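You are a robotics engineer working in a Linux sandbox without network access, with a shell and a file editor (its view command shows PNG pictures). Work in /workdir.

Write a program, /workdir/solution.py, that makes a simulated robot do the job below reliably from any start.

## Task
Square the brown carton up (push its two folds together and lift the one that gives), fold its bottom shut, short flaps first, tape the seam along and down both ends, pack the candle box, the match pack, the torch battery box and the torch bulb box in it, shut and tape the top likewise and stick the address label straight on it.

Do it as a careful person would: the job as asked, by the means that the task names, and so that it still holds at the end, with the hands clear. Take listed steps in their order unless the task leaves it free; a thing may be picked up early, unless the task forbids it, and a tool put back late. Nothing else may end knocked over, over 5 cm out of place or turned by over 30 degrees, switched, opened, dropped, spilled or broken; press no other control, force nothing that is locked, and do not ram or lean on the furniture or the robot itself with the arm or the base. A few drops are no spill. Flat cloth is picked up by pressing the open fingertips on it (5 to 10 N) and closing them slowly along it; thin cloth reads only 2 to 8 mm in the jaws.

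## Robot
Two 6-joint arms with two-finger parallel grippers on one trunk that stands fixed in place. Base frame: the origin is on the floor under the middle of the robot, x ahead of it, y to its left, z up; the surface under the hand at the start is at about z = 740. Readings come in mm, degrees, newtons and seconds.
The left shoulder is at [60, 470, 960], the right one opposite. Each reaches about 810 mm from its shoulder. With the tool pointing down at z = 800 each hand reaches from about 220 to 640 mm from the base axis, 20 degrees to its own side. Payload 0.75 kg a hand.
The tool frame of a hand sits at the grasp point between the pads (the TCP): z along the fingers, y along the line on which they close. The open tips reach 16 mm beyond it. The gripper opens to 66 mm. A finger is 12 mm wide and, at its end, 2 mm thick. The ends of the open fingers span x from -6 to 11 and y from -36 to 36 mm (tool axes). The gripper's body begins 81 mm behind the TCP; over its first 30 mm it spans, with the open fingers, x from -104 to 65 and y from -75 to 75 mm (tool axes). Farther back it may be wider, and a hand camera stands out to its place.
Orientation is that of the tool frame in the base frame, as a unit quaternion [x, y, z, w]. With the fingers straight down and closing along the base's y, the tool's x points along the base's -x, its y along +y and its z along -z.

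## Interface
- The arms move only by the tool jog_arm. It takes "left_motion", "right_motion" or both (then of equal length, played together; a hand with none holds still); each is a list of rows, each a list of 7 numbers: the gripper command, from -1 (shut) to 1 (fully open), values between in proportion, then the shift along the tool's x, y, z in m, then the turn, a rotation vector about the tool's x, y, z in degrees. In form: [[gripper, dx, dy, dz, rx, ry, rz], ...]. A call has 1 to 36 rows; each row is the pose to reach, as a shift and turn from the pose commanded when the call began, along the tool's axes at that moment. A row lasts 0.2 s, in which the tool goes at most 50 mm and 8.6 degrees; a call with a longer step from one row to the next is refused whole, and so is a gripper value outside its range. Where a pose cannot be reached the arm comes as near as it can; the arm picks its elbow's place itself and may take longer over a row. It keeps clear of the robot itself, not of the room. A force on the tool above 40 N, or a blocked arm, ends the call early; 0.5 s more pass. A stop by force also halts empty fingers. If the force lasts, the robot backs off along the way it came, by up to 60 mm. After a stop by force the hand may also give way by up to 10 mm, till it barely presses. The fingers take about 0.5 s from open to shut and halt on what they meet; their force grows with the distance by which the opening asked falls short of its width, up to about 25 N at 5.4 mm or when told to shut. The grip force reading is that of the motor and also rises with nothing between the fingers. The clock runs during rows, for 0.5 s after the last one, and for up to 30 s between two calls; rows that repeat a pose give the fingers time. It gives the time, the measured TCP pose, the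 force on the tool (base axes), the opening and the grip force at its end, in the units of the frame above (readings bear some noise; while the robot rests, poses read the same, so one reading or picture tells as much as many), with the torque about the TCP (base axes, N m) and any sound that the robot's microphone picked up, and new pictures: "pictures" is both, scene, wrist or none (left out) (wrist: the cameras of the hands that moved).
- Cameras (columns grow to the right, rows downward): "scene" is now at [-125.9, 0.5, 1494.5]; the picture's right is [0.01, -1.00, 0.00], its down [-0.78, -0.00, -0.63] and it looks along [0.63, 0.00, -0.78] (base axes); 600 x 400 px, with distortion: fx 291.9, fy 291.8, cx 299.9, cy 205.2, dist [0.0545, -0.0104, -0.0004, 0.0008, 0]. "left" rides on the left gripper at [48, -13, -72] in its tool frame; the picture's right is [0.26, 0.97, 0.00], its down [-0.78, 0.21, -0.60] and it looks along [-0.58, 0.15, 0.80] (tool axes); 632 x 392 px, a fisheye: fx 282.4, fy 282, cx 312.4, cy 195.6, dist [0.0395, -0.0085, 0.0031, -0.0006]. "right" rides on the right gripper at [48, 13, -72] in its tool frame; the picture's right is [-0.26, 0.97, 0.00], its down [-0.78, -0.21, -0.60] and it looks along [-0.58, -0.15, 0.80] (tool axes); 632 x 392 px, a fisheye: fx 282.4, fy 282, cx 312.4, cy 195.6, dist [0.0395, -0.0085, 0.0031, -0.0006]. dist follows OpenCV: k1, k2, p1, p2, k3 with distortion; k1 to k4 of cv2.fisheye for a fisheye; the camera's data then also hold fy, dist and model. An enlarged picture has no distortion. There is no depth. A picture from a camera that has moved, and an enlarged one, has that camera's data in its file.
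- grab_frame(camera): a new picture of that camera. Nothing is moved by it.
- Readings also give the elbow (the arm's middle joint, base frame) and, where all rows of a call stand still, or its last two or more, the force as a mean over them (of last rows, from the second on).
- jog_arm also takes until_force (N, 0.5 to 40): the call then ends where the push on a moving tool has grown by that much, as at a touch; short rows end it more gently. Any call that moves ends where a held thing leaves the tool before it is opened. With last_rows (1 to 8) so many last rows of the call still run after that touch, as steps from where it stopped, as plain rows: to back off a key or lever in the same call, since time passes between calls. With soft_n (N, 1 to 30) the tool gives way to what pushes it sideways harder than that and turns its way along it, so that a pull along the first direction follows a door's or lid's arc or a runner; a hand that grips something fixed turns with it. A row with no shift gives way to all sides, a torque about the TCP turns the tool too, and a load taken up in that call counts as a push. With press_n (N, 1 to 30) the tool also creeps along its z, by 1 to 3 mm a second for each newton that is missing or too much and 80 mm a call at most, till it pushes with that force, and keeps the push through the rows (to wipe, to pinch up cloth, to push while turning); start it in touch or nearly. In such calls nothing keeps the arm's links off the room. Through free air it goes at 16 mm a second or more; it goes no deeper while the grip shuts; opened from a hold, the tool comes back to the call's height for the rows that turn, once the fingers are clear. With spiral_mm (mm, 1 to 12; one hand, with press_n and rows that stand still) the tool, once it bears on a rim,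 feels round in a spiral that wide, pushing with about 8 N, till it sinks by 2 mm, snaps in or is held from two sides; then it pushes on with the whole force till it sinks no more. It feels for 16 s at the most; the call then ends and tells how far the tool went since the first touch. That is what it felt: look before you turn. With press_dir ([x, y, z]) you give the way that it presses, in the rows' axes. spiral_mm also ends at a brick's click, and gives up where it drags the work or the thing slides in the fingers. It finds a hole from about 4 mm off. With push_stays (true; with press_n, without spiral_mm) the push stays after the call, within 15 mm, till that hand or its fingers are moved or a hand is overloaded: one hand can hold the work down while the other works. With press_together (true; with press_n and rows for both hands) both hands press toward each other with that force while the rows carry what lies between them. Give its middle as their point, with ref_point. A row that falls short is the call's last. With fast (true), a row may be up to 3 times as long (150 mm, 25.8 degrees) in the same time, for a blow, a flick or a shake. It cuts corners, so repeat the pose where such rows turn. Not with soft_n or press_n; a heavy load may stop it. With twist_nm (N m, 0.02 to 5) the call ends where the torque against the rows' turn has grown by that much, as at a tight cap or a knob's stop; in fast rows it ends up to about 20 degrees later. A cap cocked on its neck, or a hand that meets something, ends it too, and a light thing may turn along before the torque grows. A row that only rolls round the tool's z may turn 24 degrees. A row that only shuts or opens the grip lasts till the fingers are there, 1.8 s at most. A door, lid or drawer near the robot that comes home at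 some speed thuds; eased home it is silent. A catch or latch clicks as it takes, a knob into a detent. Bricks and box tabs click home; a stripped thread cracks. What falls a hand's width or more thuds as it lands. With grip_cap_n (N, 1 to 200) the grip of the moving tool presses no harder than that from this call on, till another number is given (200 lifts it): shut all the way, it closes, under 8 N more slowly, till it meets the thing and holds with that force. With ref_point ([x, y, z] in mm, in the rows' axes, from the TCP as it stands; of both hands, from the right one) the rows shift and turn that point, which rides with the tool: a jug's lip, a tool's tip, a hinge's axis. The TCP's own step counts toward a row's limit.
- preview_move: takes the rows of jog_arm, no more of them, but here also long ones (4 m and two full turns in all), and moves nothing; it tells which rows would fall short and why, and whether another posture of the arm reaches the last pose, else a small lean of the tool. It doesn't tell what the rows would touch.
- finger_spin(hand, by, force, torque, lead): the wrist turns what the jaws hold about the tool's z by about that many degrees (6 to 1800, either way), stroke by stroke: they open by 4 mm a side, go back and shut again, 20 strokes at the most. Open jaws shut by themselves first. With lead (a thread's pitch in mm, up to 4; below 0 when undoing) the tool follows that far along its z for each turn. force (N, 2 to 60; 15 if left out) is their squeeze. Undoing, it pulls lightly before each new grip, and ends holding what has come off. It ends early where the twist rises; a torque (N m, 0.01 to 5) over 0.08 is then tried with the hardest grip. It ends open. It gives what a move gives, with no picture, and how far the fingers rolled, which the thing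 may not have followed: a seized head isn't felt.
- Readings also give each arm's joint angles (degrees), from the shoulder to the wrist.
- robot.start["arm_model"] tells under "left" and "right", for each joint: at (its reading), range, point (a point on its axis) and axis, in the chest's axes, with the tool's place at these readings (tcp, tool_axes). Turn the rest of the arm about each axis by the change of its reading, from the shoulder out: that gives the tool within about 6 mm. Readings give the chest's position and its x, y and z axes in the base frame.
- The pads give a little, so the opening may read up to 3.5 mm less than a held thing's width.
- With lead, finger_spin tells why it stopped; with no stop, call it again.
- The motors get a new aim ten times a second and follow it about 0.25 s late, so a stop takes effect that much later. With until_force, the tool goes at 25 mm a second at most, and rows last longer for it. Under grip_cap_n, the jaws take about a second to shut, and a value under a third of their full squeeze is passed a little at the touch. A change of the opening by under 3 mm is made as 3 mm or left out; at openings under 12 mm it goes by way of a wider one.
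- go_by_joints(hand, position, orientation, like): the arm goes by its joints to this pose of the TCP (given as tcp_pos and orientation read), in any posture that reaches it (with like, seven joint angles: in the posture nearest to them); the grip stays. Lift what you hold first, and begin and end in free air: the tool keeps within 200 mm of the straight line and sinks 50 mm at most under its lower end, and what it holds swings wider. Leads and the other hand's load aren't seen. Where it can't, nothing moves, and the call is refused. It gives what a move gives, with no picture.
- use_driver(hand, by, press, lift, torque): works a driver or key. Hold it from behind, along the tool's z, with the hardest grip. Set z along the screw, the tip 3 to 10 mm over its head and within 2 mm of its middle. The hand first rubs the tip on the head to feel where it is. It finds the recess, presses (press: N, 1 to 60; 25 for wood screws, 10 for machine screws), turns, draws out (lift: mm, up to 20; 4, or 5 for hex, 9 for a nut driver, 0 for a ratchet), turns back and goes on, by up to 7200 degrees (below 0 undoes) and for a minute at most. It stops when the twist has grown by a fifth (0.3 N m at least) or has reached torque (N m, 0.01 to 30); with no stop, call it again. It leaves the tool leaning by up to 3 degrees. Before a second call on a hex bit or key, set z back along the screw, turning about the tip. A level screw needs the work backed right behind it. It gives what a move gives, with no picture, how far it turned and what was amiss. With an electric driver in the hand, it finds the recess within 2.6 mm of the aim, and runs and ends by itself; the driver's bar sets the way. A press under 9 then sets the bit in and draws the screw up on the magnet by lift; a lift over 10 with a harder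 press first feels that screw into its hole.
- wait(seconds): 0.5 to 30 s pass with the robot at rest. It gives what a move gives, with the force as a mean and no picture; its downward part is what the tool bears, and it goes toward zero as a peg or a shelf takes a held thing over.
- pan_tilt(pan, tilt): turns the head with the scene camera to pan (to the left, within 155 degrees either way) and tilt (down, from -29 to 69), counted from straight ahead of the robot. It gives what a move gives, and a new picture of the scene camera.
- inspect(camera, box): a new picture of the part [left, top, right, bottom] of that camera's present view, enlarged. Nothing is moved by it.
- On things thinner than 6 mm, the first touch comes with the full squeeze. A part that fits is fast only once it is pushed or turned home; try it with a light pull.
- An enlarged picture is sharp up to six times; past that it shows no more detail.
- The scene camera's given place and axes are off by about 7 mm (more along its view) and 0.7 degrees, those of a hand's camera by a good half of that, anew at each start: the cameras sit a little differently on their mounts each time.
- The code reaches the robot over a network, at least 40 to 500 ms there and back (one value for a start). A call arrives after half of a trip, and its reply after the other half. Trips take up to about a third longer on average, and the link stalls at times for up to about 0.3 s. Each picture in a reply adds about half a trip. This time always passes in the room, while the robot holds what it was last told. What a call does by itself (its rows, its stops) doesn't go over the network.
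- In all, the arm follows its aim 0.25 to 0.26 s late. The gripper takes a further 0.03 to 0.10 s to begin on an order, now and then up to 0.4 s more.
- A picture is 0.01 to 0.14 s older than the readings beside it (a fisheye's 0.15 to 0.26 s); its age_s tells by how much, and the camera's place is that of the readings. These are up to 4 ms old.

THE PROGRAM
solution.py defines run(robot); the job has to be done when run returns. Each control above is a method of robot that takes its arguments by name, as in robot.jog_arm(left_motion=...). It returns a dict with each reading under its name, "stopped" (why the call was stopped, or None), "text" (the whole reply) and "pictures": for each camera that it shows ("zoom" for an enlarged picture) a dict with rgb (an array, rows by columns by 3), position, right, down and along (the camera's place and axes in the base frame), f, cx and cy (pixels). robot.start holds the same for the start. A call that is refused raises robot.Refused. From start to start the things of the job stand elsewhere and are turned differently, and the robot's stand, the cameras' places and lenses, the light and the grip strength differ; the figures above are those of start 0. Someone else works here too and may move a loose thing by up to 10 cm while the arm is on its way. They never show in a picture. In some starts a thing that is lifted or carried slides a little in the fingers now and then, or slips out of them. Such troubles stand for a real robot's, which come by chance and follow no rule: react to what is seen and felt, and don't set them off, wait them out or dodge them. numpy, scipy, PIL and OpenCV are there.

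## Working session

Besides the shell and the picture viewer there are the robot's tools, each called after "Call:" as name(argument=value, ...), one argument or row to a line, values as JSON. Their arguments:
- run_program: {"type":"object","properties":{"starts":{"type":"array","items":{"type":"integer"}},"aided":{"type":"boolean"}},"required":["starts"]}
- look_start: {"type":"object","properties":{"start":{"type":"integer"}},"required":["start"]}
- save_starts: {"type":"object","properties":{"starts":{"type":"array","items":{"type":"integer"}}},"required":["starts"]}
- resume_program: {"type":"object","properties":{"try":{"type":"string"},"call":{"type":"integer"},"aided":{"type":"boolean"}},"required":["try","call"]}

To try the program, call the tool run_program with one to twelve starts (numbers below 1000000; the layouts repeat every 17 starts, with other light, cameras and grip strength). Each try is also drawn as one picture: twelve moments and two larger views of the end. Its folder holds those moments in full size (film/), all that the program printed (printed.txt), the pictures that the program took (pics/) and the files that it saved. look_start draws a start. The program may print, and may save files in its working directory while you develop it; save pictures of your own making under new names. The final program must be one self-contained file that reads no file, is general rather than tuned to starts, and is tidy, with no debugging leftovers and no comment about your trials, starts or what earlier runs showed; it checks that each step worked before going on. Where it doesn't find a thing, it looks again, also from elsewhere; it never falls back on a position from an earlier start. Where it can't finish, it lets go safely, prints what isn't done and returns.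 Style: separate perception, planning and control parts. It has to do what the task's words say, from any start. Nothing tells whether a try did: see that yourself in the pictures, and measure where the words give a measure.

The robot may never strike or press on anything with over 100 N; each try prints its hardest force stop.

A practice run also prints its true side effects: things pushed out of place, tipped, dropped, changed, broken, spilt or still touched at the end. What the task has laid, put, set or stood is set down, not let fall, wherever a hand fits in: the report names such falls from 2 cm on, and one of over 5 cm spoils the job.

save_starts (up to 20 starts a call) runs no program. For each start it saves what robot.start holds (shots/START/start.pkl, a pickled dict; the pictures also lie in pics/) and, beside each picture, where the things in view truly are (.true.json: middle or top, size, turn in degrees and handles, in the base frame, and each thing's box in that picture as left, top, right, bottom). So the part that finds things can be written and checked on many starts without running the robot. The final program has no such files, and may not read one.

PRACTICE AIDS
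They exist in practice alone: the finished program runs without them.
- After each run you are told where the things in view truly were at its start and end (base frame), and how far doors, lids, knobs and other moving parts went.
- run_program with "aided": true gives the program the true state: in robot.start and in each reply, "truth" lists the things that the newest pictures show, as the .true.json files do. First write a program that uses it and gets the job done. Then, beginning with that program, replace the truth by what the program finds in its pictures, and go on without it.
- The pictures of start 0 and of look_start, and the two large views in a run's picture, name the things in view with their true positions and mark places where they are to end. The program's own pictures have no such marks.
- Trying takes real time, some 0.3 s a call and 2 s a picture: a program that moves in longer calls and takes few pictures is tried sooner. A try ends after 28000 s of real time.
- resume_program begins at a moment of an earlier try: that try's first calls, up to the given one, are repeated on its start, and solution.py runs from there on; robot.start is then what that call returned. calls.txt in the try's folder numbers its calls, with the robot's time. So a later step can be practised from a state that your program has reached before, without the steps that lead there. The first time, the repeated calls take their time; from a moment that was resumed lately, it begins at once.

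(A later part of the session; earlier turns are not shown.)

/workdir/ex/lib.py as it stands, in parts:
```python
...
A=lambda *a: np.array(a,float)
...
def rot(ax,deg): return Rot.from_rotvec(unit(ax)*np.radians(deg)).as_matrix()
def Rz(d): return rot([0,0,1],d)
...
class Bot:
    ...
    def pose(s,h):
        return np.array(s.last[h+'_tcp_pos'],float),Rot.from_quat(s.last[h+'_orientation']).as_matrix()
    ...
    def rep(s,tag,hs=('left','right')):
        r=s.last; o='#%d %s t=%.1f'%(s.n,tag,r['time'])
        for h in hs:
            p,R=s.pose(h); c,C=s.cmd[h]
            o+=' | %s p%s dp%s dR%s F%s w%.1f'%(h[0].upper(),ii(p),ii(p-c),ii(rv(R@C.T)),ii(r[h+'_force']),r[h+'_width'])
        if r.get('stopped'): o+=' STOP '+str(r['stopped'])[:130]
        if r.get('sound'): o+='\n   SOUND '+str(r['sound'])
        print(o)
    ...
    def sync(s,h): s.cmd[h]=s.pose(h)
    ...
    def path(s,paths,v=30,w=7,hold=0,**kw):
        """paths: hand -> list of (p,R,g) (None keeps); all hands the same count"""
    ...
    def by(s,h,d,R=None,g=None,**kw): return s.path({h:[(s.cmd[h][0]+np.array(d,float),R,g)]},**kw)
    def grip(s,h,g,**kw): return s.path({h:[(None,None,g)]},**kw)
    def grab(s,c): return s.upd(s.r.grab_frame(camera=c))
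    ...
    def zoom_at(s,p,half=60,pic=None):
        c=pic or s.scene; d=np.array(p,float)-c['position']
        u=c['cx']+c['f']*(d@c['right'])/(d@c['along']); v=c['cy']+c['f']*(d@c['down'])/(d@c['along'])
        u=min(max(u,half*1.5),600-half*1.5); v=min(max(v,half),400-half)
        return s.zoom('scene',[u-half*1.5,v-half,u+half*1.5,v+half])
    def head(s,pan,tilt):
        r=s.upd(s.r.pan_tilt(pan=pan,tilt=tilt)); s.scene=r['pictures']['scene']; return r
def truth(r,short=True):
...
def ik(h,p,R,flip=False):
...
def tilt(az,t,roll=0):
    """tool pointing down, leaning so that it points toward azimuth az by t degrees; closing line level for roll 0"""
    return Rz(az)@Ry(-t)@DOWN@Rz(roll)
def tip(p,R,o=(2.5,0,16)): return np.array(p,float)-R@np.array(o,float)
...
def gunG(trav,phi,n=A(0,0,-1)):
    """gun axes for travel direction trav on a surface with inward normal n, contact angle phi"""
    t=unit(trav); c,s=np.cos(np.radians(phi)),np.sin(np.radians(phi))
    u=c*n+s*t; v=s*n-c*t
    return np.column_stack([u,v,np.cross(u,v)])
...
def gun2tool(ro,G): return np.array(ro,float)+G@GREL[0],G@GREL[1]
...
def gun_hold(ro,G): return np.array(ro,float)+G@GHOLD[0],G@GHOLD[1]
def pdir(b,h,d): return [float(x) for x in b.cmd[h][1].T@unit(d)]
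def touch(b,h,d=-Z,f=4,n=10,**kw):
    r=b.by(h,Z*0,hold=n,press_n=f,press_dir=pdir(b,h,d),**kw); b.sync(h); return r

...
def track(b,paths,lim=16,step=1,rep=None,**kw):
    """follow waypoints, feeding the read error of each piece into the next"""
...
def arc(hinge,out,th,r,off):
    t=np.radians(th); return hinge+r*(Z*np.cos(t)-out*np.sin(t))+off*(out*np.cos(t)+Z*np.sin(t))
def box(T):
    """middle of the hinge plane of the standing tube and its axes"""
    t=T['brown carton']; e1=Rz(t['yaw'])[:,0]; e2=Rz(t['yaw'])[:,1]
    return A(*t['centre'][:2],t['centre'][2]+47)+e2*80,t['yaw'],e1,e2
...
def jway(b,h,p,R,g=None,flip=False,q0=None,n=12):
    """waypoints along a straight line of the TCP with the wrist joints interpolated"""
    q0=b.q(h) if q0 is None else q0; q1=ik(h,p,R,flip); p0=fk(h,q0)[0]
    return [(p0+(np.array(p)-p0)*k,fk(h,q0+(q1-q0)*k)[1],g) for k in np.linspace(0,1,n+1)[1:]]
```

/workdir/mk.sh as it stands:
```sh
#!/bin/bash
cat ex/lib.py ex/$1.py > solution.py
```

View /workdir/m.png

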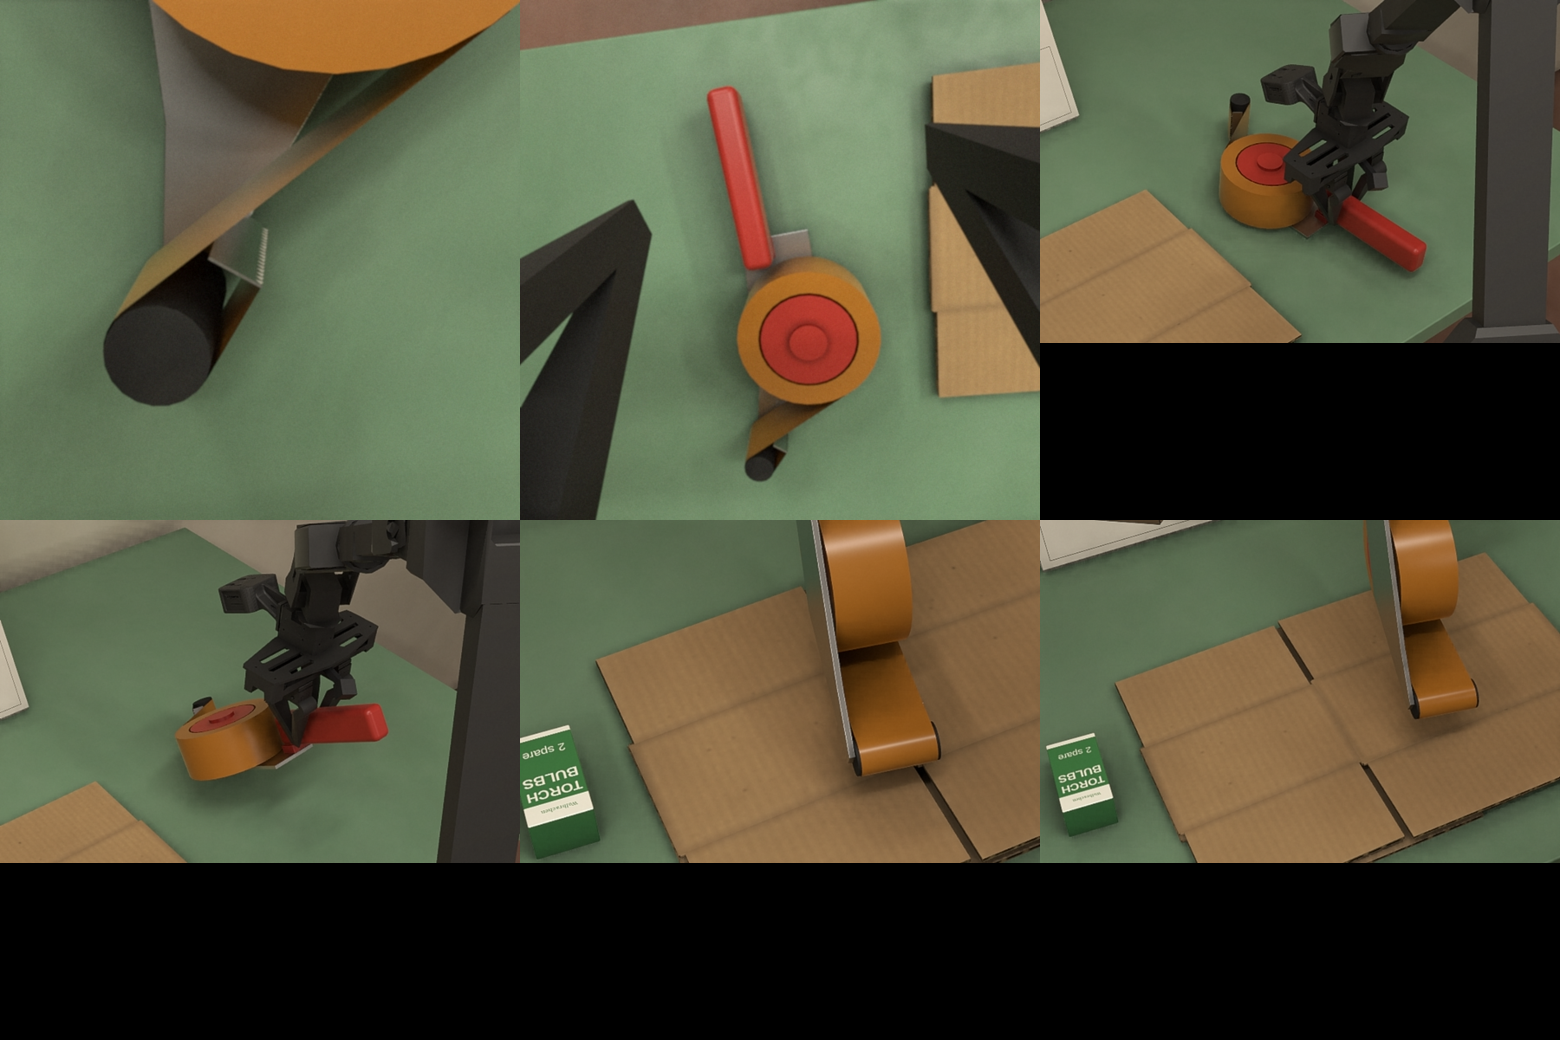

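```bash
cd /workdir && cat > ex/e13.py <<'E'
def run(robot):
    global GHOLD
    b=Bot(robot); m=A(344,-242,918); h='right'
    b.head(-48,48); T=truth(b.grab('scene'),False); g=[t for n,t in T.items() if 'gun' in n][0]
    G=Rz(g['yaw']); ro=A(*g['centre'])+G@A(141.5,-50.5,0); p,R=gun2tool(ro,G)
    b.by(h,A(0,-60,60)); b.path({h:jway(b,h,p+Z*200,R,0.5)},w=8)
    track(b,{h:[(p+Z*60,R,0.5),(p+Z*25,R,0.5),(p,R,0.5)]},v=15,hold=1); b.rep('at',[h])
    b.grip(h,-1); b.rep('grip',[h]); b.by(h,Z*150,v=10,hold=3); b.rep('lift',[h]); truth(b.grab('scene'))
    GHOLD=(A(-180,32,-3),tilt(0,48,180))
    t=Rz(140)[:,0]; ro=m-t*190+Z*40
    b.by(h,Z*120)
    b.path({h:jway(b,h,*gun_hold(ro,gunG(t,0)))},v=20,w=5,hold=2); b.rep('hang',[h])
    b.head(-30,42); truth(b.zoom_at(ro+Z*50+t*60,80)); print(ik(h,*b.pose(h)))
E
./mk.sh e13; tail -1 runs/035_start7/calls.txt; cat t1.py | head -60
```

```text
229 429.0 s inspect
exec(open('ex/lib.py').read())
def score(rel,c,yaw,prof):
    t=Rz(yaw)[:,0]; best=-99
    for f in (0,1):
      m=99
      for top in (921,842):
        Q=[]
        for s,dz,al in prof:
            G=gunG(t,al); ro=A(c[0],c[1],top)+t*s+Z*dz
            q=ik('right',ro+G@rel[0],G@rel[1],f)
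            if q is None: return -99
            Q.append(q)
        Q=np.array(Q); Qu=np.unwrap(Q,period=360,axis=0)
        m=min(m,(Qu-LO).min(),(HI-Qu).min(),Q[:,2].min()-20,abs(Q[:,4]).min()-8)
      best=max(best,m)
    return best
prof=((-127,-50,30),(-127,0,25),(-115,12,10),(-60,12,0),(0,12,-10),(60,12,-20),(115,12,-30),(127,0,-55),(127,-50,-58),(127,-50,-25))
for name,rel in (('A38',(A(-179,32,-3),tilt(0,38))),('B50',(A(-180,32,-3),tilt(0,50,180))),('B25',(A(-180,32,-3),tilt(0,25,180))),('B0',(A(-184,32,-3),tilt(0,0,180))),('A0',(A(-184,32,-3),tilt(0,0)))):
  print(name,'yaws 75..225')
  for c in ((350,-100),(350,-180),(420,-100),(420,-180),(420,-260)):
    print(c,' '.join('%4.0f'%score(rel,c,yaw,prof) for yaw in range(75,226,15)))
```

Call:
resume_program(
  try="035_start7",
  call=229,
  aided=true,
)

```text
start 7: the program crashed; ended at 432 s after 2 calls; force stops 0; side effects: none; picture: runs/036_start7/film.png
truly, at the start (base frame, mm): brown carton middle [330.0, -265.0, 742.0], turned -90.0 degrees; candle box middle [289.0, 45.0, 758.0], turned -2.0 degrees; brown carton inside top [285.0, -265.0, 823.0], turned -90.0 degrees; match pack middle [525.0, -58.0, 755.0], turned 92.0 degrees; torch battery box middle [397.0, 58.0, 755.0], turned -83.0 degrees; torch bulb box middle [463.0, 220.0, 757.0], turned -5.0 degrees; address label middle [541.0, 89.0, 815.0], turned -95.0 degrees; brown carton left wall middle [330.0, -230.0, 748.0], turned to 2.0 degrees (shut 90.0, open 0.0); brown carton left top flap middle [417.0, -231.0, 748.0], turned to 0.0 degrees (shut 90.0, open 0.0); brown carton left bottom flap middle [243.0, -230.0, 748.0], turned to 0.0 degrees (shut 90.0, open 0.0); brown carton front top flap middle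 [421.0, -266.0, 742.0], turned to 0.0 degrees (shut 90.0, open 0.0); brown carton front bottom flap middle [238.0, -265.0, 742.0], turned to 0.0 degrees (shut 90.0, open 0.0); label feeder middle [566.0, 87.0, 777.0], turned -95.0 degrees; brown carton back wall middle [328.0, -425.0, 751.0], turned to 178.0 degrees (shut 90.0, open 0.0); brown carton back top flap middle [420.0, -426.0, 751.0], turned to 0.0 degrees (shut 90.0, open 0.0); brown carton back bottom flap middle [237.0, -425.0, 751.0], turned to 0.0 degrees (shut 90.0, open 0.0)
truly, at the end (base frame, mm): brown carton middle [292.0, -305.0, 871.0], turned -40.0 degrees; candle box middle [287.0, 50.0, 758.0], turned -1.0 degrees; brown carton inside top [344.0, -242.0, 916.0], turned -40.0 degrees; match pack middle [525.0, -58.0, 755.0], turned 92.0 degrees; torch battery box middle [397.0, 58.0, 755.0], turned -83.0 degrees; torch bulb box middle [463.0, 220.0, 757.0], turned -5.0 degrees; address label middle [541.0, 89.0, 815.0], turned -95.0 degrees; brown carton front bottom flap middle [311.0, -282.0, 950.0], turned to 46.2 degrees (shut 90.0, open 0.0); brown carton back bottom flap middle [381.0, -200.0, 953.0], turned to 40.2 degrees (shut 90.0, open 0.0); brown carton left bottom flap middle [286.0, -194.0, 920.0], turned to 87.6 degrees (shut 90.0, open 0.0); brown carton back wall middle [398.0, -180.0, 871.0], turned to 90.9 degrees (shut 90.0, open 0.0); brown carton right bottom flap middle [404.0, -291.0, 920.0], turned to 87.1 degrees (shut 90.0, open 0.0); brown carton left wall middle [255.0, -168.0, 871.0], turned to 89.1 degrees (shut 90.0, open 0.0); brown carton right wall middle [435.0, -317.0, 871.0], turned to 89.1 degrees (shut 90.0, open 0.0); brown carton back top flap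 middle [398.0, -180.0, 780.0], turned to -1.0 degrees (shut 90.0, open 0.0); brown carton front top flap middle [293.0, -304.0, 780.0], turned to 2.0 degrees (shut 90.0, open 0.0)
truly, parts that move: brown carton left wall turns from 90 (shut) to 0 (open) degrees: 2 at the start, 2 to 90.1 on the way, 89.1 at the end; brown carton left top flap turns from 90 (shut) to 0 (open) degrees: 0 at the start, 0 to 0.8 on the way, 0.8 at the end; brown carton left bottom flap turns from 90 (shut) to 0 (open) degrees: 0 at the start, 0 to 89.6 on the way, 87.6 at the end; brown carton front top flap turns from 90 (shut) to 0 (open) degrees: 0 at the start, 0 to 10.5 on the way, 2 at the end; brown carton front bottom flap turns from 90 (shut) to 0 (open) degrees: 0 at the start, -12.3 to 87.2 on the way, 46.2 at the end; brown carton back wall turns from 90 (shut) to 0 (open) degrees: 178 at the start, 89.9 to 178 on the way, 90.9 at the end; brown carton back top flap turns from 90 (shut) to 0 (open) degrees: 0 at the start, -2.5 to 0.4 on the way, -1 at the end; brown carton back bottom flap turns from 90 (shut) to 0 (open) degrees: 0 at the start, -8.4 to 78.6 on the way, 40.2 at the end
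   TRUTH label [541, 89, 815] y-95 t0; carton [292, -305, 871] y-40 t90; bbf=40; btf=-1; bw=90; fbf=46; ftf=2; inside [344, -242, 916] y-40 tNone; lbf=87; lw=89; rbf=87; rw=89; box [287, 50, 758] y-1 t0; pack [525, -58, 755] y92 t0; box [397, 58, 755] y-83 t0; box [463, 220, 757] y-5 t0
Traceback (most recent call last):
  File "solution.py", line 207, in run
    b.head(-48,48); T=truth(b.grab('scene'),False); g=[t for n,t in T.items() if 'gun' in n][0]
                                                      ~~~~~~~~~~~~~~~~~~~~~~~~~~~~~~~~~~~~~~^^^
IndexError: list index out of range
```

```bash
cd /workdir && ls runs/036_start7/pics; grep -l gun runs/*_start7/printed.txt; grep -h -o "gun \[[^;]*" runs/*_start7/printed.txt | head -3; for s in $(seq 0 16); do echo -n "$s: "; grep -l '"tape gun"\|gun' shots/$s/pics/*.true.json | tr '\n' ' '; echo; done; python3 mont.py last 1 1 $(ls runs/036*/pics | grep png | tail -1 | cut -c1-3 | sed 's/^0*//')
```

```text
275_zoom.json
275_zoom.png
276_scene.json
276_scene.png
277_scene.json
277_scene.png
runs/015_start7/printed.txt
runs/016_start7/printed.txt
runs/017_start7/printed.txt
runs/022_start7/printed.txt
runs/036_start7/printed.txt
gun [442, -627, 769] y-6 t0
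gun [442, -627, 769] y-6 t0
gun [442, -627, 769] y-6 t0
0: 
1: 
2: 
3: 
4: shots/4/pics/000_left.true.json shots/4/pics/000_right.true.json shots/4/pics/000_scene.true.json 
5: 
6: 
7: 
8: 
9: 
10: 
11: shots/11/pics/000_left.true.json shots/11/pics/000_right.true.json shots/11/pics/000_scene.true.json 
12: 
13: 
14: 
15: 
16: 
runs/036_start7 (600, 400) 1
```

View /workdir/m.png

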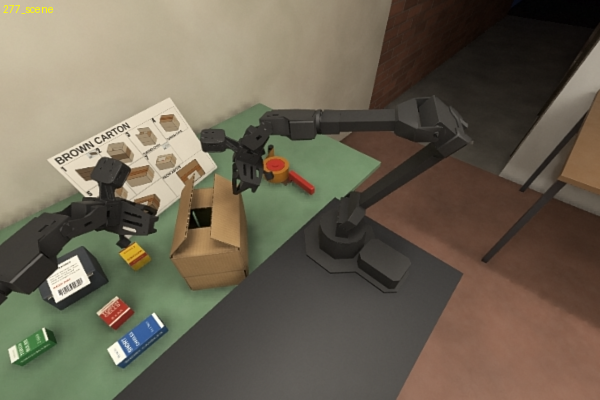

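```bash
cd /workdir && sed -i "s/T=truth(b.grab('scene'),False); g=\[t for n,t in T.items() if 'gun' in n\]\[0\]/g={'centre':(442,-627,769),'yaw':-6}/" ex/e13.py && ./mk.sh e13
```

```text
(no output)
```

Call:
resume_program(
  try="035_start7",
  call=229,
  aided=true,
)

```text
start 7: the program ran to its end; ended at 470 s after 14 calls; force stops 0; side effects: gp gun is still touched; picture: runs/037_start7/film.png
truly, at the start (base frame, mm): brown carton middle [330.0, -265.0, 742.0], turned -90.0 degrees; candle box middle [289.0, 45.0, 758.0], turned -2.0 degrees; brown carton inside top [285.0, -265.0, 823.0], turned -90.0 degrees; match pack middle [525.0, -58.0, 755.0], turned 92.0 degrees; torch battery box middle [397.0, 58.0, 755.0], turned -83.0 degrees; torch bulb box middle [463.0, 220.0, 757.0], turned -5.0 degrees; address label middle [541.0, 89.0, 815.0], turned -95.0 degrees; brown carton left wall middle [330.0, -230.0, 748.0], turned to 2.0 degrees (shut 90.0, open 0.0); brown carton left top flap middle [417.0, -231.0, 748.0], turned to 0.0 degrees (shut 90.0, open 0.0); brown carton left bottom flap middle [243.0, -230.0, 748.0], turned to 0.0 degrees (shut 90.0, open 0.0); brown carton front top flap middle [421.0, -266.0, 742.0], turned to 0.0 degrees (shut 90.0, open 0.0); brown carton front bottom flap middle [238.0, -265.0, 742.0], turned to 0.0 degrees (shut 90.0, open 0.0); label feeder middle [566.0, 87.0, 777.0], turned -95.0 degrees; brown carton back wall middle [328.0, -425.0, 751.0], turned to 178.0 degrees (shut 90.0, open 0.0); brown carton back top flap middle [420.0, -426.0, 751.0], turned to 0.0 degrees (shut 90.0, open 0.0); brown carton back bottom flap middle [237.0, -425.0, 751.0], turned to 0.0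 degrees (shut 90.0, open 0.0)
truly, at the end (base frame, mm): brown carton middle [292.0, -305.0, 871.0], turned -40.0 degrees; candle box middle [287.0, 50.0, 758.0], turned -1.0 degrees; brown carton inside top [344.0, -242.0, 916.0], turned -40.0 degrees; match pack middle [525.0, -58.0, 755.0], turned 92.0 degrees; torch battery box middle [397.0, 58.0, 755.0], turned -83.0 degrees; torch bulb box middle [463.0, 220.0, 757.0], turned -5.0 degrees; address label middle [541.0, 89.0, 815.0], turned -95.0 degrees; red tape gun middle [522.0, -402.0, 1101.0], turned 74.0 degrees; brown carton back bottom flap middle [381.0, -200.0, 953.0], turned to 40.2 degrees (shut 90.0, open 0.0); brown carton left bottom flap middle [286.0, -194.0, 920.0], turned to 87.6 degrees (shut 90.0, open 0.0); brown carton back wall middle [398.0, -180.0, 871.0], turned to 90.9 degrees (shut 90.0, open 0.0); brown carton front bottom flap middle [311.0, -282.0, 950.0], turned to 46.2 degrees (shut 90.0, open 0.0); brown carton right bottom flap middle [404.0, -291.0, 920.0], turned to 87.1 degrees (shut 90.0, open 0.0); brown carton left wall middle [255.0, -168.0, 871.0], turned to 89.1 degrees (shut 90.0, open 0.0); brown carton right wall middle [435.0, -317.0, 871.0], turned to 89.1 degrees (shut 90.0, open 0.0); brown carton back top flap middle [398.0, -180.0, 780.0], turned to -1.0 degrees (shut 90.0, open 0.0)
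truly, parts that move: brown carton left wall turns from 90 (shut) to 0 (open) degrees: 2 at the start, 2 to 89.1 on the way, 89.1 at the end; brown carton left top flap turns from 90 (shut) to 0 (open) degrees: 0 at the start, 0 to 0.8 on the way, 0.8 at the end; brown carton left bottom flap turns from 90 (shut) to 0 (open) degrees: 0 at the start, 0 to 87.6 on the way, 87.6 at the end; brown carton front top flap turns from 90 (shut) to 0 (open) degrees: 0 at the start, 0 to 2 on the way, 2 at the end; brown carton front bottom flap turns from 90 (shut) to 0 (open) degrees: 0 at the start, 0 to 46.2 on the way, 46.2 at the end; brown carton back wall turns from 90 (shut) to 0 (open) degrees: 178 at the start, 90.9 to 178 on the way, 90.9 at the end; brown carton back top flap turns from 90 (shut) to 0 (open) degrees: 0 at the start, -1 to 0 on the way, -1 at the end; brown carton back bottom flap turns from 90 (shut) to 0 (open) degrees: 0 at the start, 0 to 40.2 on the way, 40.2 at the end
#6 at t=447.2 | R p(401,-641,765) dp(7,4,6) dR(1,-1,0) F(-1,1,4) w49.5
#7 grip t=448.5 | R p(401,-642,764) dp(6,3,6) dR(1,-1,0) F(0,0,3) w22.4
#8 lift t=453.0 | R p(390,-636,899) dp(-5,9,-10) dR(2,1,1) F(3,1,-12) w21.8
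   TRUTH carton [292, -305, 871] y-40 t90; bbf=40; btf=-1; bw=90; fbf=46; lbf=87; lw=89; rbf=87; rw=89; gun [427, -618, 889] y-3 t26
#12 hang t=467.3 | R p(514,-388,1140) dp(-2,-6,2) dR(1,1,-1) F(-8,0,-9) w21.8
   TRUTH carton [292, -305, 871] y-40 t90; bbf=40; btf=-1; bw=90; fbf=46; lbf=87; lw=89; rbf=87; rw=89; gun [522, -402, 1101] y74 t92
[ -3.4   2.1  82.1  34.9  71.4 -56.4]
```

```bash
cd /workdir; tail -2 runs/037_start7/calls.txt; python3 mont.py last 1 1 $(ls runs/037*/pics | grep png | tail -1 | cut -c1-3 | sed 's/^0*//')
```

```text
242 468.9 s pan_tilt
243 469.5 s inspect
runs/037_start7 (600, 396) 1
```

View /workdir/m.png

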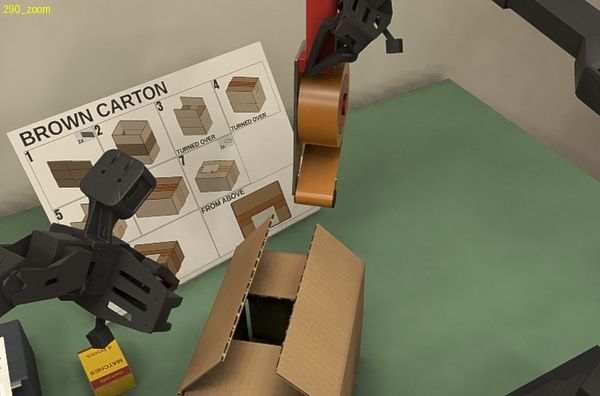

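```bash
cd /workdir && cat > ex/e14.py <<'E'
def hold(b,m,yaw,look):
    h='left'; e1=Rz(yaw)[:,0]; R=tilt(yaw,55,0); P=lambda z,g:(tip(m-e1*70+Z*z,R),R,g)
    b.by(h,Z*40); b.path({h:jway(b,h,*P(115,1))},w=8)
    track(b,{h:[P(85,1),P(60,1),P(40,0.8),P(25,0.6)]},v=8,rep=look,lim=10)
    touch(b,h,f=5,n=6,push_stays=True); b.rep('hold',[h]); look()
def run(robot):
    global GHOLD
    GHOLD=(A(-180,32,-3),tilt(0,48,180))
    b=Bot(robot); m=A(344,-242,922); h='right'; t=Rz(140)[:,0]; b.g[h]=-1
    b.cmd[h]=gun_hold(m-t*190+Z*36,gunG(t,0))
    b.head(-30,42); look=lambda p=m: truth(b.zoom_at(p,62))
    hold(b,m,-40,look)
    track(b,{h:[gun_hold(m-t*140+Z*50,gunG(t,0)),gun_hold(m-t*100+Z*35,gunG(t,0))]},v=10,rep=look)
    r=touch(b,h,f=4,n=8); b.rep('press'); print(r['text'].split('\n')[0][:300],r['text'].split('\n')[-1][:300]); look(m-t*80)
    b.by(h,t*50,v=4,hold=2,press_n=4,press_dir=pdir(b,h,-Z)); b.rep('pull'); b.sync(h); look(m-t*80)
    b.by(h,Z*40+t*10,v=5); b.rep('up'); truth(b.zoom_at(m-t*80,34))
E
./mk.sh e14
```

```text
(no output)
```

Call:
resume_program(
  try="037_start7",
  call=243,
  aided=true,
)

```text
start 7: the program ran to its end; ended at 505 s after 23 calls; force stops 0; side effects: gp carton front bottom is still touched; gp gun is still touched; picture: runs/038_start7/film.png
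truly, at the start (base frame, mm): brown carton middle [330.0, -265.0, 742.0], turned -90.0 degrees; candle box middle [289.0, 45.0, 758.0], turned -2.0 degrees; brown carton inside top [285.0, -265.0, 823.0], turned -90.0 degrees; match pack middle [525.0, -58.0, 755.0], turned 92.0 degrees; torch battery box middle [397.0, 58.0, 755.0], turned -83.0 degrees; torch bulb box middle [463.0, 220.0, 757.0], turned -5.0 degrees; address label middle [541.0, 89.0, 815.0], turned -95.0 degrees; brown carton left wall middle [330.0, -230.0, 748.0], turned to 2.0 degrees (shut 90.0, open 0.0); brown carton left top flap middle [417.0, -231.0, 748.0], turned to 0.0 degrees (shut 90.0, open 0.0); brown carton left bottom flap middle [243.0, -230.0, 748.0], turned to 0.0 degrees (shut 90.0, open 0.0); brown carton front top flap middle [421.0, -266.0, 742.0], turned to 0.0 degrees (shut 90.0, open 0.0); brown carton front bottom flap middle [238.0, -265.0, 742.0], turned to 0.0 degrees (shut 90.0, open 0.0); label feeder middle [566.0, 87.0, 777.0], turned -95.0 degrees; brown carton back wall middle [328.0, -425.0, 751.0], turned to 178.0 degrees (shut 90.0, open 0.0); brown carton back top flap middle [420.0, -426.0, 751.0], turned to 0.0 degrees (shut 90.0, open 0.0); brown carton back bottom flap middle [237.0, -425.0, 751.0], turned to 0.0 degrees (shut 90.0, open 0.0)
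truly, at the end (base frame, mm): brown carton middle [274.0, -254.0, 871.0], turned -49.0 degrees; candle box middle [287.0, 50.0, 758.0], turned -1.0 degrees; brown carton inside top [335.0, -201.0, 916.0], turned -49.0 degrees; match pack middle [525.0, -58.0, 755.0], turned 92.0 degrees; torch battery box middle [397.0, 58.0, 755.0], turned -83.0 degrees; torch bulb box middle [463.0, 220.0, 757.0], turned -5.0 degrees; address label middle [541.0, 89.0, 815.0], turned -95.0 degrees; brown carton front bottom flap middle [289.0, -240.0, 957.0], turned to 31.1 degrees (shut 90.0, open 0.0); red tape gun middle [409.0, -301.0, 1111.0], turned -5.0 degrees; brown carton left bottom flap middle [285.0, -140.0, 919.0], turned to 88.3 degrees (shut 90.0, open 0.0); brown carton back bottom flap middle [374.0, -160.0, 953.0], turned to 40.1 degrees (shut 90.0, open 0.0); brown carton left wall middle [258.0, -110.0, 871.0], turned to 91.8 degrees (shut 90.0, open 0.0); brown carton right bottom flap middle [383.0, -257.0, 920.0], turned to 88.0 degrees (shut 90.0, open 0.0); brown carton back wall middle [394.0, -143.0, 871.0], turned to 88.2 degrees (shut 90.0, open 0.0); brown carton front top flap middle [273.0, -254.0, 780.0], turned to -0.6 degrees (shut 90.0, open 0.0); brown carton right wall middle [410.0, -287.0, 871.0], turned to 91.8 degrees (shut 90.0, open 0.0)
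truly, parts that move: brown carton left wall turns from 90 (shut) to 0 (open) degrees: 2 at the start, 2 to 92.3 on the way, 91.8 at the end; brown carton left top flap turns from 90 (shut) to 0 (open) degrees: 0 at the start, 0 to 0.8 on the way, 0.8 at the end; brown carton left bottom flap turns from 90 (shut) to 0 (open) degrees: 0 at the start, 0 to 88.8 on the way, 88.3 at the end; brown carton front top flap turns from 90 (shut) to 0 (open) degrees: 0 at the start, -0.6 to 2 on the way, -0.6 at the end; brown carton front bottom flap turns from 90 (shut) to 0 (open) degrees: 0 at the start, 0 to 46.2 on the way, 31.1 at the end; brown carton back wall turns from 90 (shut) to 0 (open) degrees: 178 at the start, 87.7 to 178 on the way, 88.2 at the end; brown carton back top flap turns from 90 (shut) to 0 (open) degrees: 0 at the start, -1 to 0 on the way, -1 at the end; brown carton back bottom flap turns from 90 (shut) to 0 (open) degrees: 0 at the start, 0 to 68.3 on the way, 40.1 at the end
   err ['(0,-5,-6)'] ['(4,-26,2)']    TRUTH carton [292, -305, 871] y-40 t90; bbf=40; bw=90; fbf=46; lbf=87; ltf=0; lw=89; rbf=87; rw=89; gun [522, -402, 1101] y74 t92
   err ['(0,0,3)'] ['(3,-24,0)']    TRUTH carton [292, -305, 871] y-40 t90; bbf=40; bw=90; fbf=46; lbf=87; ltf=0; lw=89; rbf=87; rw=89; gun [522, -402, 1101] y74 t92
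   err ['(-1,-1,16)'] ['(1,-12,4)']    TRUTH carton [295, -302, 871] y-40 t90; bbf=45; bw=90; fbf=46; lbf=87; ltf=0; lw=89; rbf=87; rw=89; gun [522, -402, 1101] y74 t92
   err ['(-1,-2,19)'] ['(0,-8,6)']    TRUTH carton [298, -297, 875] y-40 t91; bbf=52; bw=90; fbf=46; ftf=1; lbf=87; ltf=0; lw=89; rbf=87; gun [522, -402, 1101] y75 t92
#12 hold t=487.5 | L p(280,-192,969) dp(0,0,0) dR(0,0,0) F(-1,-4,5) w52.3
   TRUTH carton [297, -291, 871] y-42 t90; bbf=59; bw=90; fbf=46; ftf=1; lbf=87; ltf=0; lw=89; rbf=88; gun [522, -402, 1101] y75 t92
   err ['(7,2,-4)'] ['(11,0,1)']    TRUTH carton [298, -290, 871] y-43 t90; bbf=62; bw=90; fbf=46; ftf=0; lbf=87; ltf=0; lw=89; rbf=88; gun [493, -363, 1109] y93 t91
   err ['(3,-4,3)'] ['(12,-1,3)']    TRUTH carton [294, -278, 871] y-44 t90; bbf=63; bw=89; fbf=43; ftf=0; lbf=88; ltf=0; lw=90; rbf=87; gun [459, -344, 1101] y20 t92
#18 press t=496.0 | L p(280,-192,956) dp(1,-1,-13) dR(-1,0,0) F(-1,-3,6) w52.6 | R p(449,-329,1133) dp(0,0,0) dR(0,0,0) F(10,-1,5) w21.8
time: 496.0 stops so far: 2, the hardest at 42 N
   TRUTH carton [295, -277, 871] y-44 t90; bbf=68; bw=89; fbf=45; ftf=0; lbf=88; ltf=0; lw=90; rbf=88; gun [458, -345, 1094] y20 t92
#20 pull t=500.5 | L p(280,-192,952) dp(0,-1,-17) dR(0,0,0) F(-2,2,4) w52.6 | R p(408,-290,1116) dp(-3,6,-16) dR(0,1,1) F(10,2,1) w22.0
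   TRUTH carton [275, -254, 871] y-46 t90; bbf=50; bw=87; fbf=44; ftf=0; lbf=88; lw=92; rbf=88; rw=92; gun [417, -306, 1079] y-4 t91
#22 up t=504.0 | L p(277,-194,953) dp(-2,-2,-17) dR(-1,1,0) F(-2,1,5) w53.0 | R p(400,-284,1149) dp(0,0,-7) dR(0,1,0) F(3,1,-10) w22.0
   TRUTH carton [274, -254, 871] y-49 t90; bbf=40; bw=88; fbf=31; ftf=0; lbf=88; lw=91; rbf=88; rw=91; gun [409, -301, 1111] y-5 t91
```

```bash
cd /workdir && python3 mont.py last 3 0.7 $(ls runs/038*/pics | grep png | tail -10 | sed -n '2p;3p;4p;7p;8p;10p' | cut -c1-3 | sed 's/^0*//')
```

```text
runs/038_start7 (1260, 554) 6
```

View /workdir/m.png

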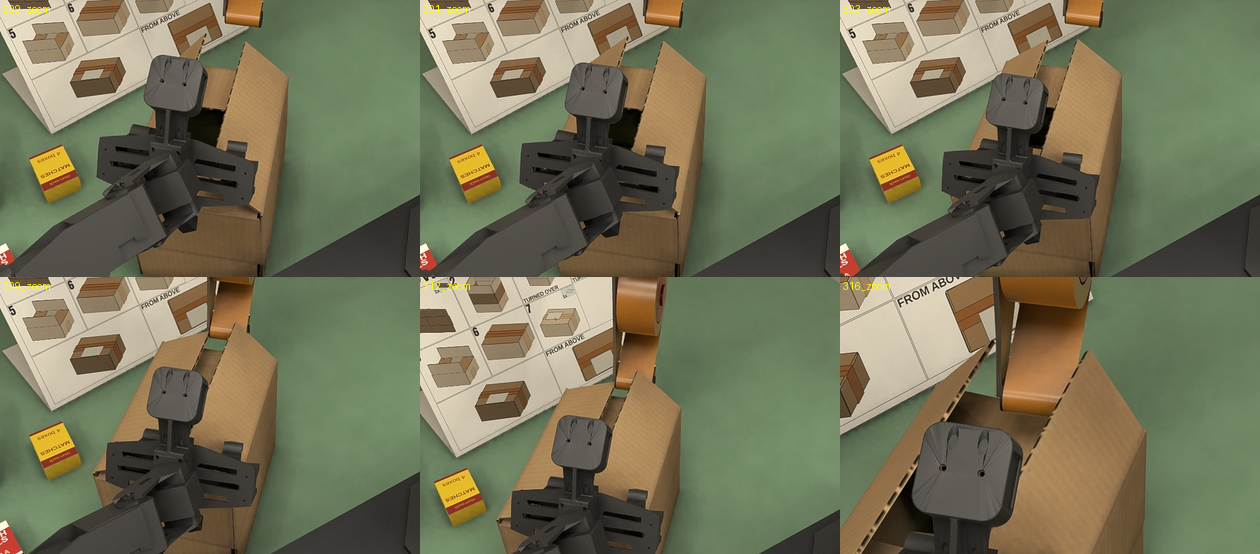

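```bash
cd /workdir; cat > ex/e14.py <<'E'
def hold(b,m,yaw,look):
    h='left'; e1=Rz(yaw)[:,0]; e2=Rz(yaw)[:,1]; R=tilt(yaw,84,0); P=lambda z,g:(tip(m-e1*62-e2*8+Z*z,R),R,g)
    b.by(h,Z*40); b.path({h:jway(b,h,*P(130,1))},w=8)
    track(b,{h:[P(100,1),P(85,1)]},v=8,lim=12,pictures='wrist')
    track(b,{h:[P(60,1),P(40,1),P(20,1)]},v=8,rep=look,lim=14)
    touch(b,h,f=6,n=10,push_stays=True); b.rep('hold',[h]); look(); b.grab(h)
def run(robot):
    global GHOLD
    GHOLD=(A(-180,32,-3),tilt(0,48,180))
    b=Bot(robot); m=A(344,-242,922); h='right'; t=Rz(140)[:,0]; b.g[h]=-1
    b.cmd[h]=gun_hold(m-t*190+Z*36,gunG(t,0))
    b.head(-30,42); look=lambda p=m: truth(b.zoom_at(p,62))
    hold(b,m,-40,look)
E
./mk.sh e14
```

```text
(no output)
```

Call:
resume_program(
  try="037_start7",
  call=243,
  aided=true,
)

```text
start 7: the program ran to its end; ended at 491 s after 14 calls; force stops 0; side effects: gp gun is still touched; gp carton back bottom is still touched; picture: runs/039_start7/film.png
truly, at the start (base frame, mm): brown carton middle [330.0, -265.0, 742.0], turned -90.0 degrees; candle box middle [289.0, 45.0, 758.0], turned -2.0 degrees; brown carton inside top [285.0, -265.0, 823.0], turned -90.0 degrees; match pack middle [525.0, -58.0, 755.0], turned 92.0 degrees; torch battery box middle [397.0, 58.0, 755.0], turned -83.0 degrees; torch bulb box middle [463.0, 220.0, 757.0], turned -5.0 degrees; address label middle [541.0, 89.0, 815.0], turned -95.0 degrees; brown carton left wall middle [330.0, -230.0, 748.0], turned to 2.0 degrees (shut 90.0, open 0.0); brown carton left top flap middle [417.0, -231.0, 748.0], turned to 0.0 degrees (shut 90.0, open 0.0); brown carton left bottom flap middle [243.0, -230.0, 748.0], turned to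 0.0 degrees (shut 90.0, open 0.0); brown carton front top flap middle [421.0, -266.0, 742.0], turned to 0.0 degrees (shut 90.0, open 0.0); brown carton front bottom flap middle [238.0, -265.0, 742.0], turned to 0.0 degrees (shut 90.0, open 0.0); label feeder middle [566.0, 87.0, 777.0], turned -95.0 degrees; brown carton back wall middle [328.0, -425.0, 751.0], turned to 178.0 degrees (shut 90.0, open 0.0); brown carton back top flap middle [420.0, -426.0, 751.0], turned to 0.0 degrees (shut 90.0, open 0.0); brown carton back bottom flap middle [237.0, -425.0, 751.0], turned to 0.0 degrees (shut 90.0, open 0.0)
truly, at the end (base frame, mm): brown carton middle [305.0, -286.0, 886.0], turned -41.0 degrees; candle box middle [287.0, 50.0, 758.0], turned -1.0 degrees; brown carton inside top [361.0, -221.0, 922.0], turned -41.0 degrees; match pack middle [525.0, -58.0, 755.0], turned 92.0 degrees; torch battery box middle [397.0, 58.0, 755.0], turned -83.0 degrees; torch bulb box middle [463.0, 220.0, 757.0], turned -5.0 degrees; address label middle [541.0, 89.0, 815.0], turned -95.0 degrees; brown carton left bottom flap middle [304.0, -172.0, 925.0], turned to 89.7 degrees (shut 90.0, open 0.0); red tape gun middle [522.0, -402.0, 1101.0], turned 75.0 degrees; brown carton front bottom flap middle [329.0, -258.0, 961.0], turned to 46.2 degrees (shut 90.0, open 0.0); brown carton left wall middle [271.0, -148.0, 878.0], turned to 89.1 degrees (shut 90.0, open 0.0); brown carton back bottom flap middle [390.0, -191.0, 924.0], turned to 90.0 degrees (shut 90.0, open 0.0); brown carton left top flap middle [265.0, -155.0, 791.0], turned to 0.8 degrees (shut 90.0, open 0.0); brown carton right bottom flap middle [420.0, -270.0, 924.0], turned to 89.7 degrees (shut 90.0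, open 0.0); brown carton back wall middle [413.0, -164.0, 870.0], turned to 90.9 degrees (shut 90.0, open 0.0); brown carton front top flap middle [300.0, -292.0, 795.0], turned to 1.1 degrees (shut 90.0, open 0.0)
truly, parts that move: brown carton left wall turns from 90 (shut) to 0 (open) degrees: 2 at the start, 2 to 89.4 on the way, 89.1 at the end; brown carton left top flap turns from 90 (shut) to 0 (open) degrees: 0 at the start, 0 to 0.8 on the way, 0.8 at the end; brown carton left bottom flap turns from 90 (shut) to 0 (open) degrees: 0 at the start, 0 to 89.7 on the way, 89.7 at the end; brown carton front top flap turns from 90 (shut) to 0 (open) degrees: 0 at the start, 0 to 1.1 on the way, 1.1 at the end; brown carton front bottom flap turns from 90 (shut) to 0 (open) degrees: 0 at the start, 0 to 46.2 on the way, 46.2 at the end; brown carton back wall turns from 90 (shut) to 0 (open) degrees: 178 at the start, 90.6 to 178 on the way, 90.9 at the end; brown carton back top flap turns from 90 (shut) to 0 (open) degrees: 0 at the start, -1 to 0 on the way, -1 at the end; brown carton back bottom flap turns from 90 (shut) to 0 (open) degrees: 0 at the start, 0 to 90 on the way, 90 at the end
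   err ['(-2,-3,19)'] ['(0,-2,5)']    TRUTH carton [293, -304, 871] y-40 t90; bbf=41; bw=90; fbf=46; lbf=87; ltf=0; lw=89; rbf=87; rw=89; gun [522, -402, 1101] y74 t92
   err ['(-3,-2,23)'] ['(0,-3,6)']    TRUTH carton [299, -296, 878] y-40 t92; bbf=58; bw=90; fbf=46; ftf=1; lbf=87; ltf=0; lw=89; rbf=88; gun [522, -402, 1101] y75 t92
   err ['(-2,-1,24)'] ['(0,-3,6)']    TRUTH carton [303, -288, 884] y-41 t95; bbf=75; bw=90; fbf=46; ftf=1; lbf=88; ltf=0; lw=89; rbf=89; gun [522, -402, 1101] y75 t92
#12 hold t=489.6 | L p(277,-200,955) dp(0,0,0) dR(0,0,0) F(-2,4,7) w65.4
   TRUTH carton [305, -285, 887] y-41 t96; bbf=88; bw=90; fbf=46; ftf=1; lbf=89; ltf=0; lw=89; rbf=89; gun [522, -402, 1101] y75 t92
```

```bash
cd /workdir && python3 mont.py last 3 0.7 $(ls runs/039*/pics | grep png | tail -7 | sed -n '2p;3p;4p;5p;6p;7p' | cut -c1-3 | sed 's/^0*//')
```

```text
runs/039_start7 (1326, 554) 6
```

View /workdir/m.png

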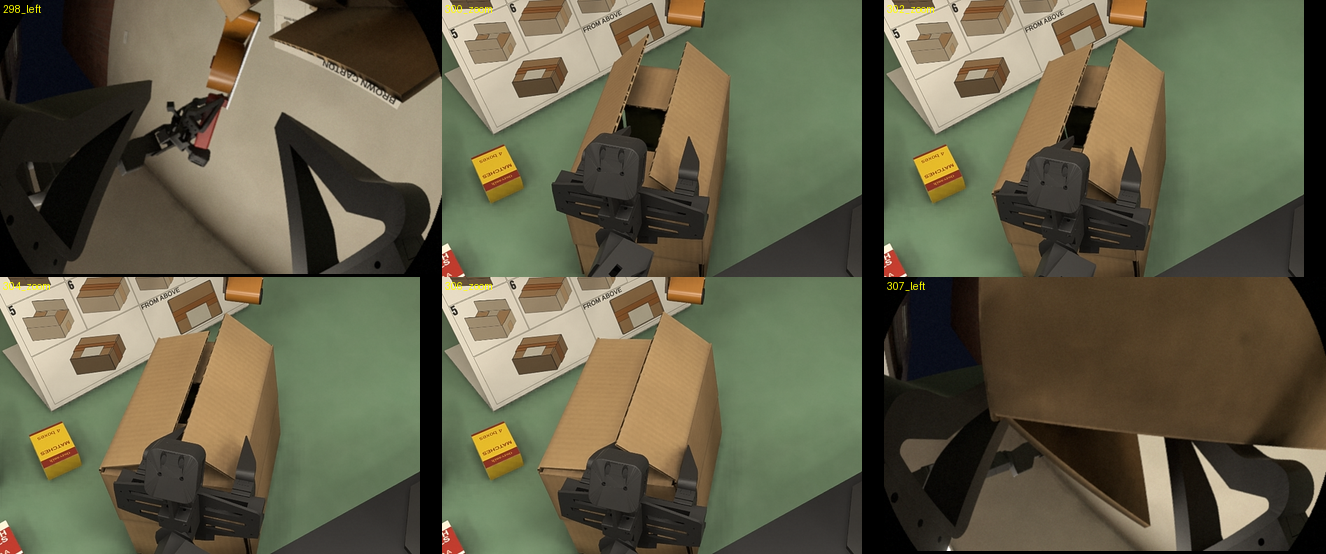

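```bash
cd /workdir; cat > ex/e15.py <<'E'
def run(robot):
    global GHOLD
    b=Bot(robot); m=A(336,-218,918); H=('left','right')
    b.head(-25,48); look=lambda p=m: truth(b.zoom_at(p,62))
    sg={'left':-1,'right':1}
    m,yaw,e1,e2=box(look()); m=m+Z*4; RL=tilt(yaw-20,52,0)
    def Q(h,t,r,o=6):
        R=RL if h=='left' else tilt(yaw+90,35,-90); out=-e2*sg[h]
        s=-35+(np.interp(t,(40,85),(0,40)) if h=='right' else 0)
        return tip(arc(m+out*82+e1*s,out,t,r,o)+Z*(8 if h=='left' else 2),R),R,-1
    print(tilt(yaw+90,35,-90)[:,0]@e1)
    b.path({'right':jway(b,'right',*Q('right',0,125,50))},v=20,w=8)
    b.path({'left':jway(b,'left',*Q('left',0,125,50))},v=20,w=8)
    track(b,{h:[Q(h,*a) for a in ((0,68,45),(-8,68),(10,68),(25,66),(40,62),(55,58),(70,55),(85,52),(98,52))] for h in H},v=8,rep=look,lim=16)
    b.path({h:[(None,None,None)] for h in H},hold=8,press_n=5,press_dir=[0,0,1]); b.rep('press'); [b.sync(h) for h in H]; look()
    h='left'; p=b.cmd[h][0]; y=RL[:,1]*np.sign(RL[:,1]@e2); Rr=rot(np.cross(y,Z),-8)@RL
    b.path({h:[(p-y*25+Z*0,Rr,0.5)]},v=5,hold=3); b.rep('open',[h]); look(); b.grab(h)
    b.by(h,-Z*4,R=RL); touch(b,h,f=8,n=8,push_stays=True); b.rep('hold',[h]); look(); b.grab(h)
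    b.by('right',Z*80-e2*40); look()
E
./mk.sh e15
```

```text
(no output)
```

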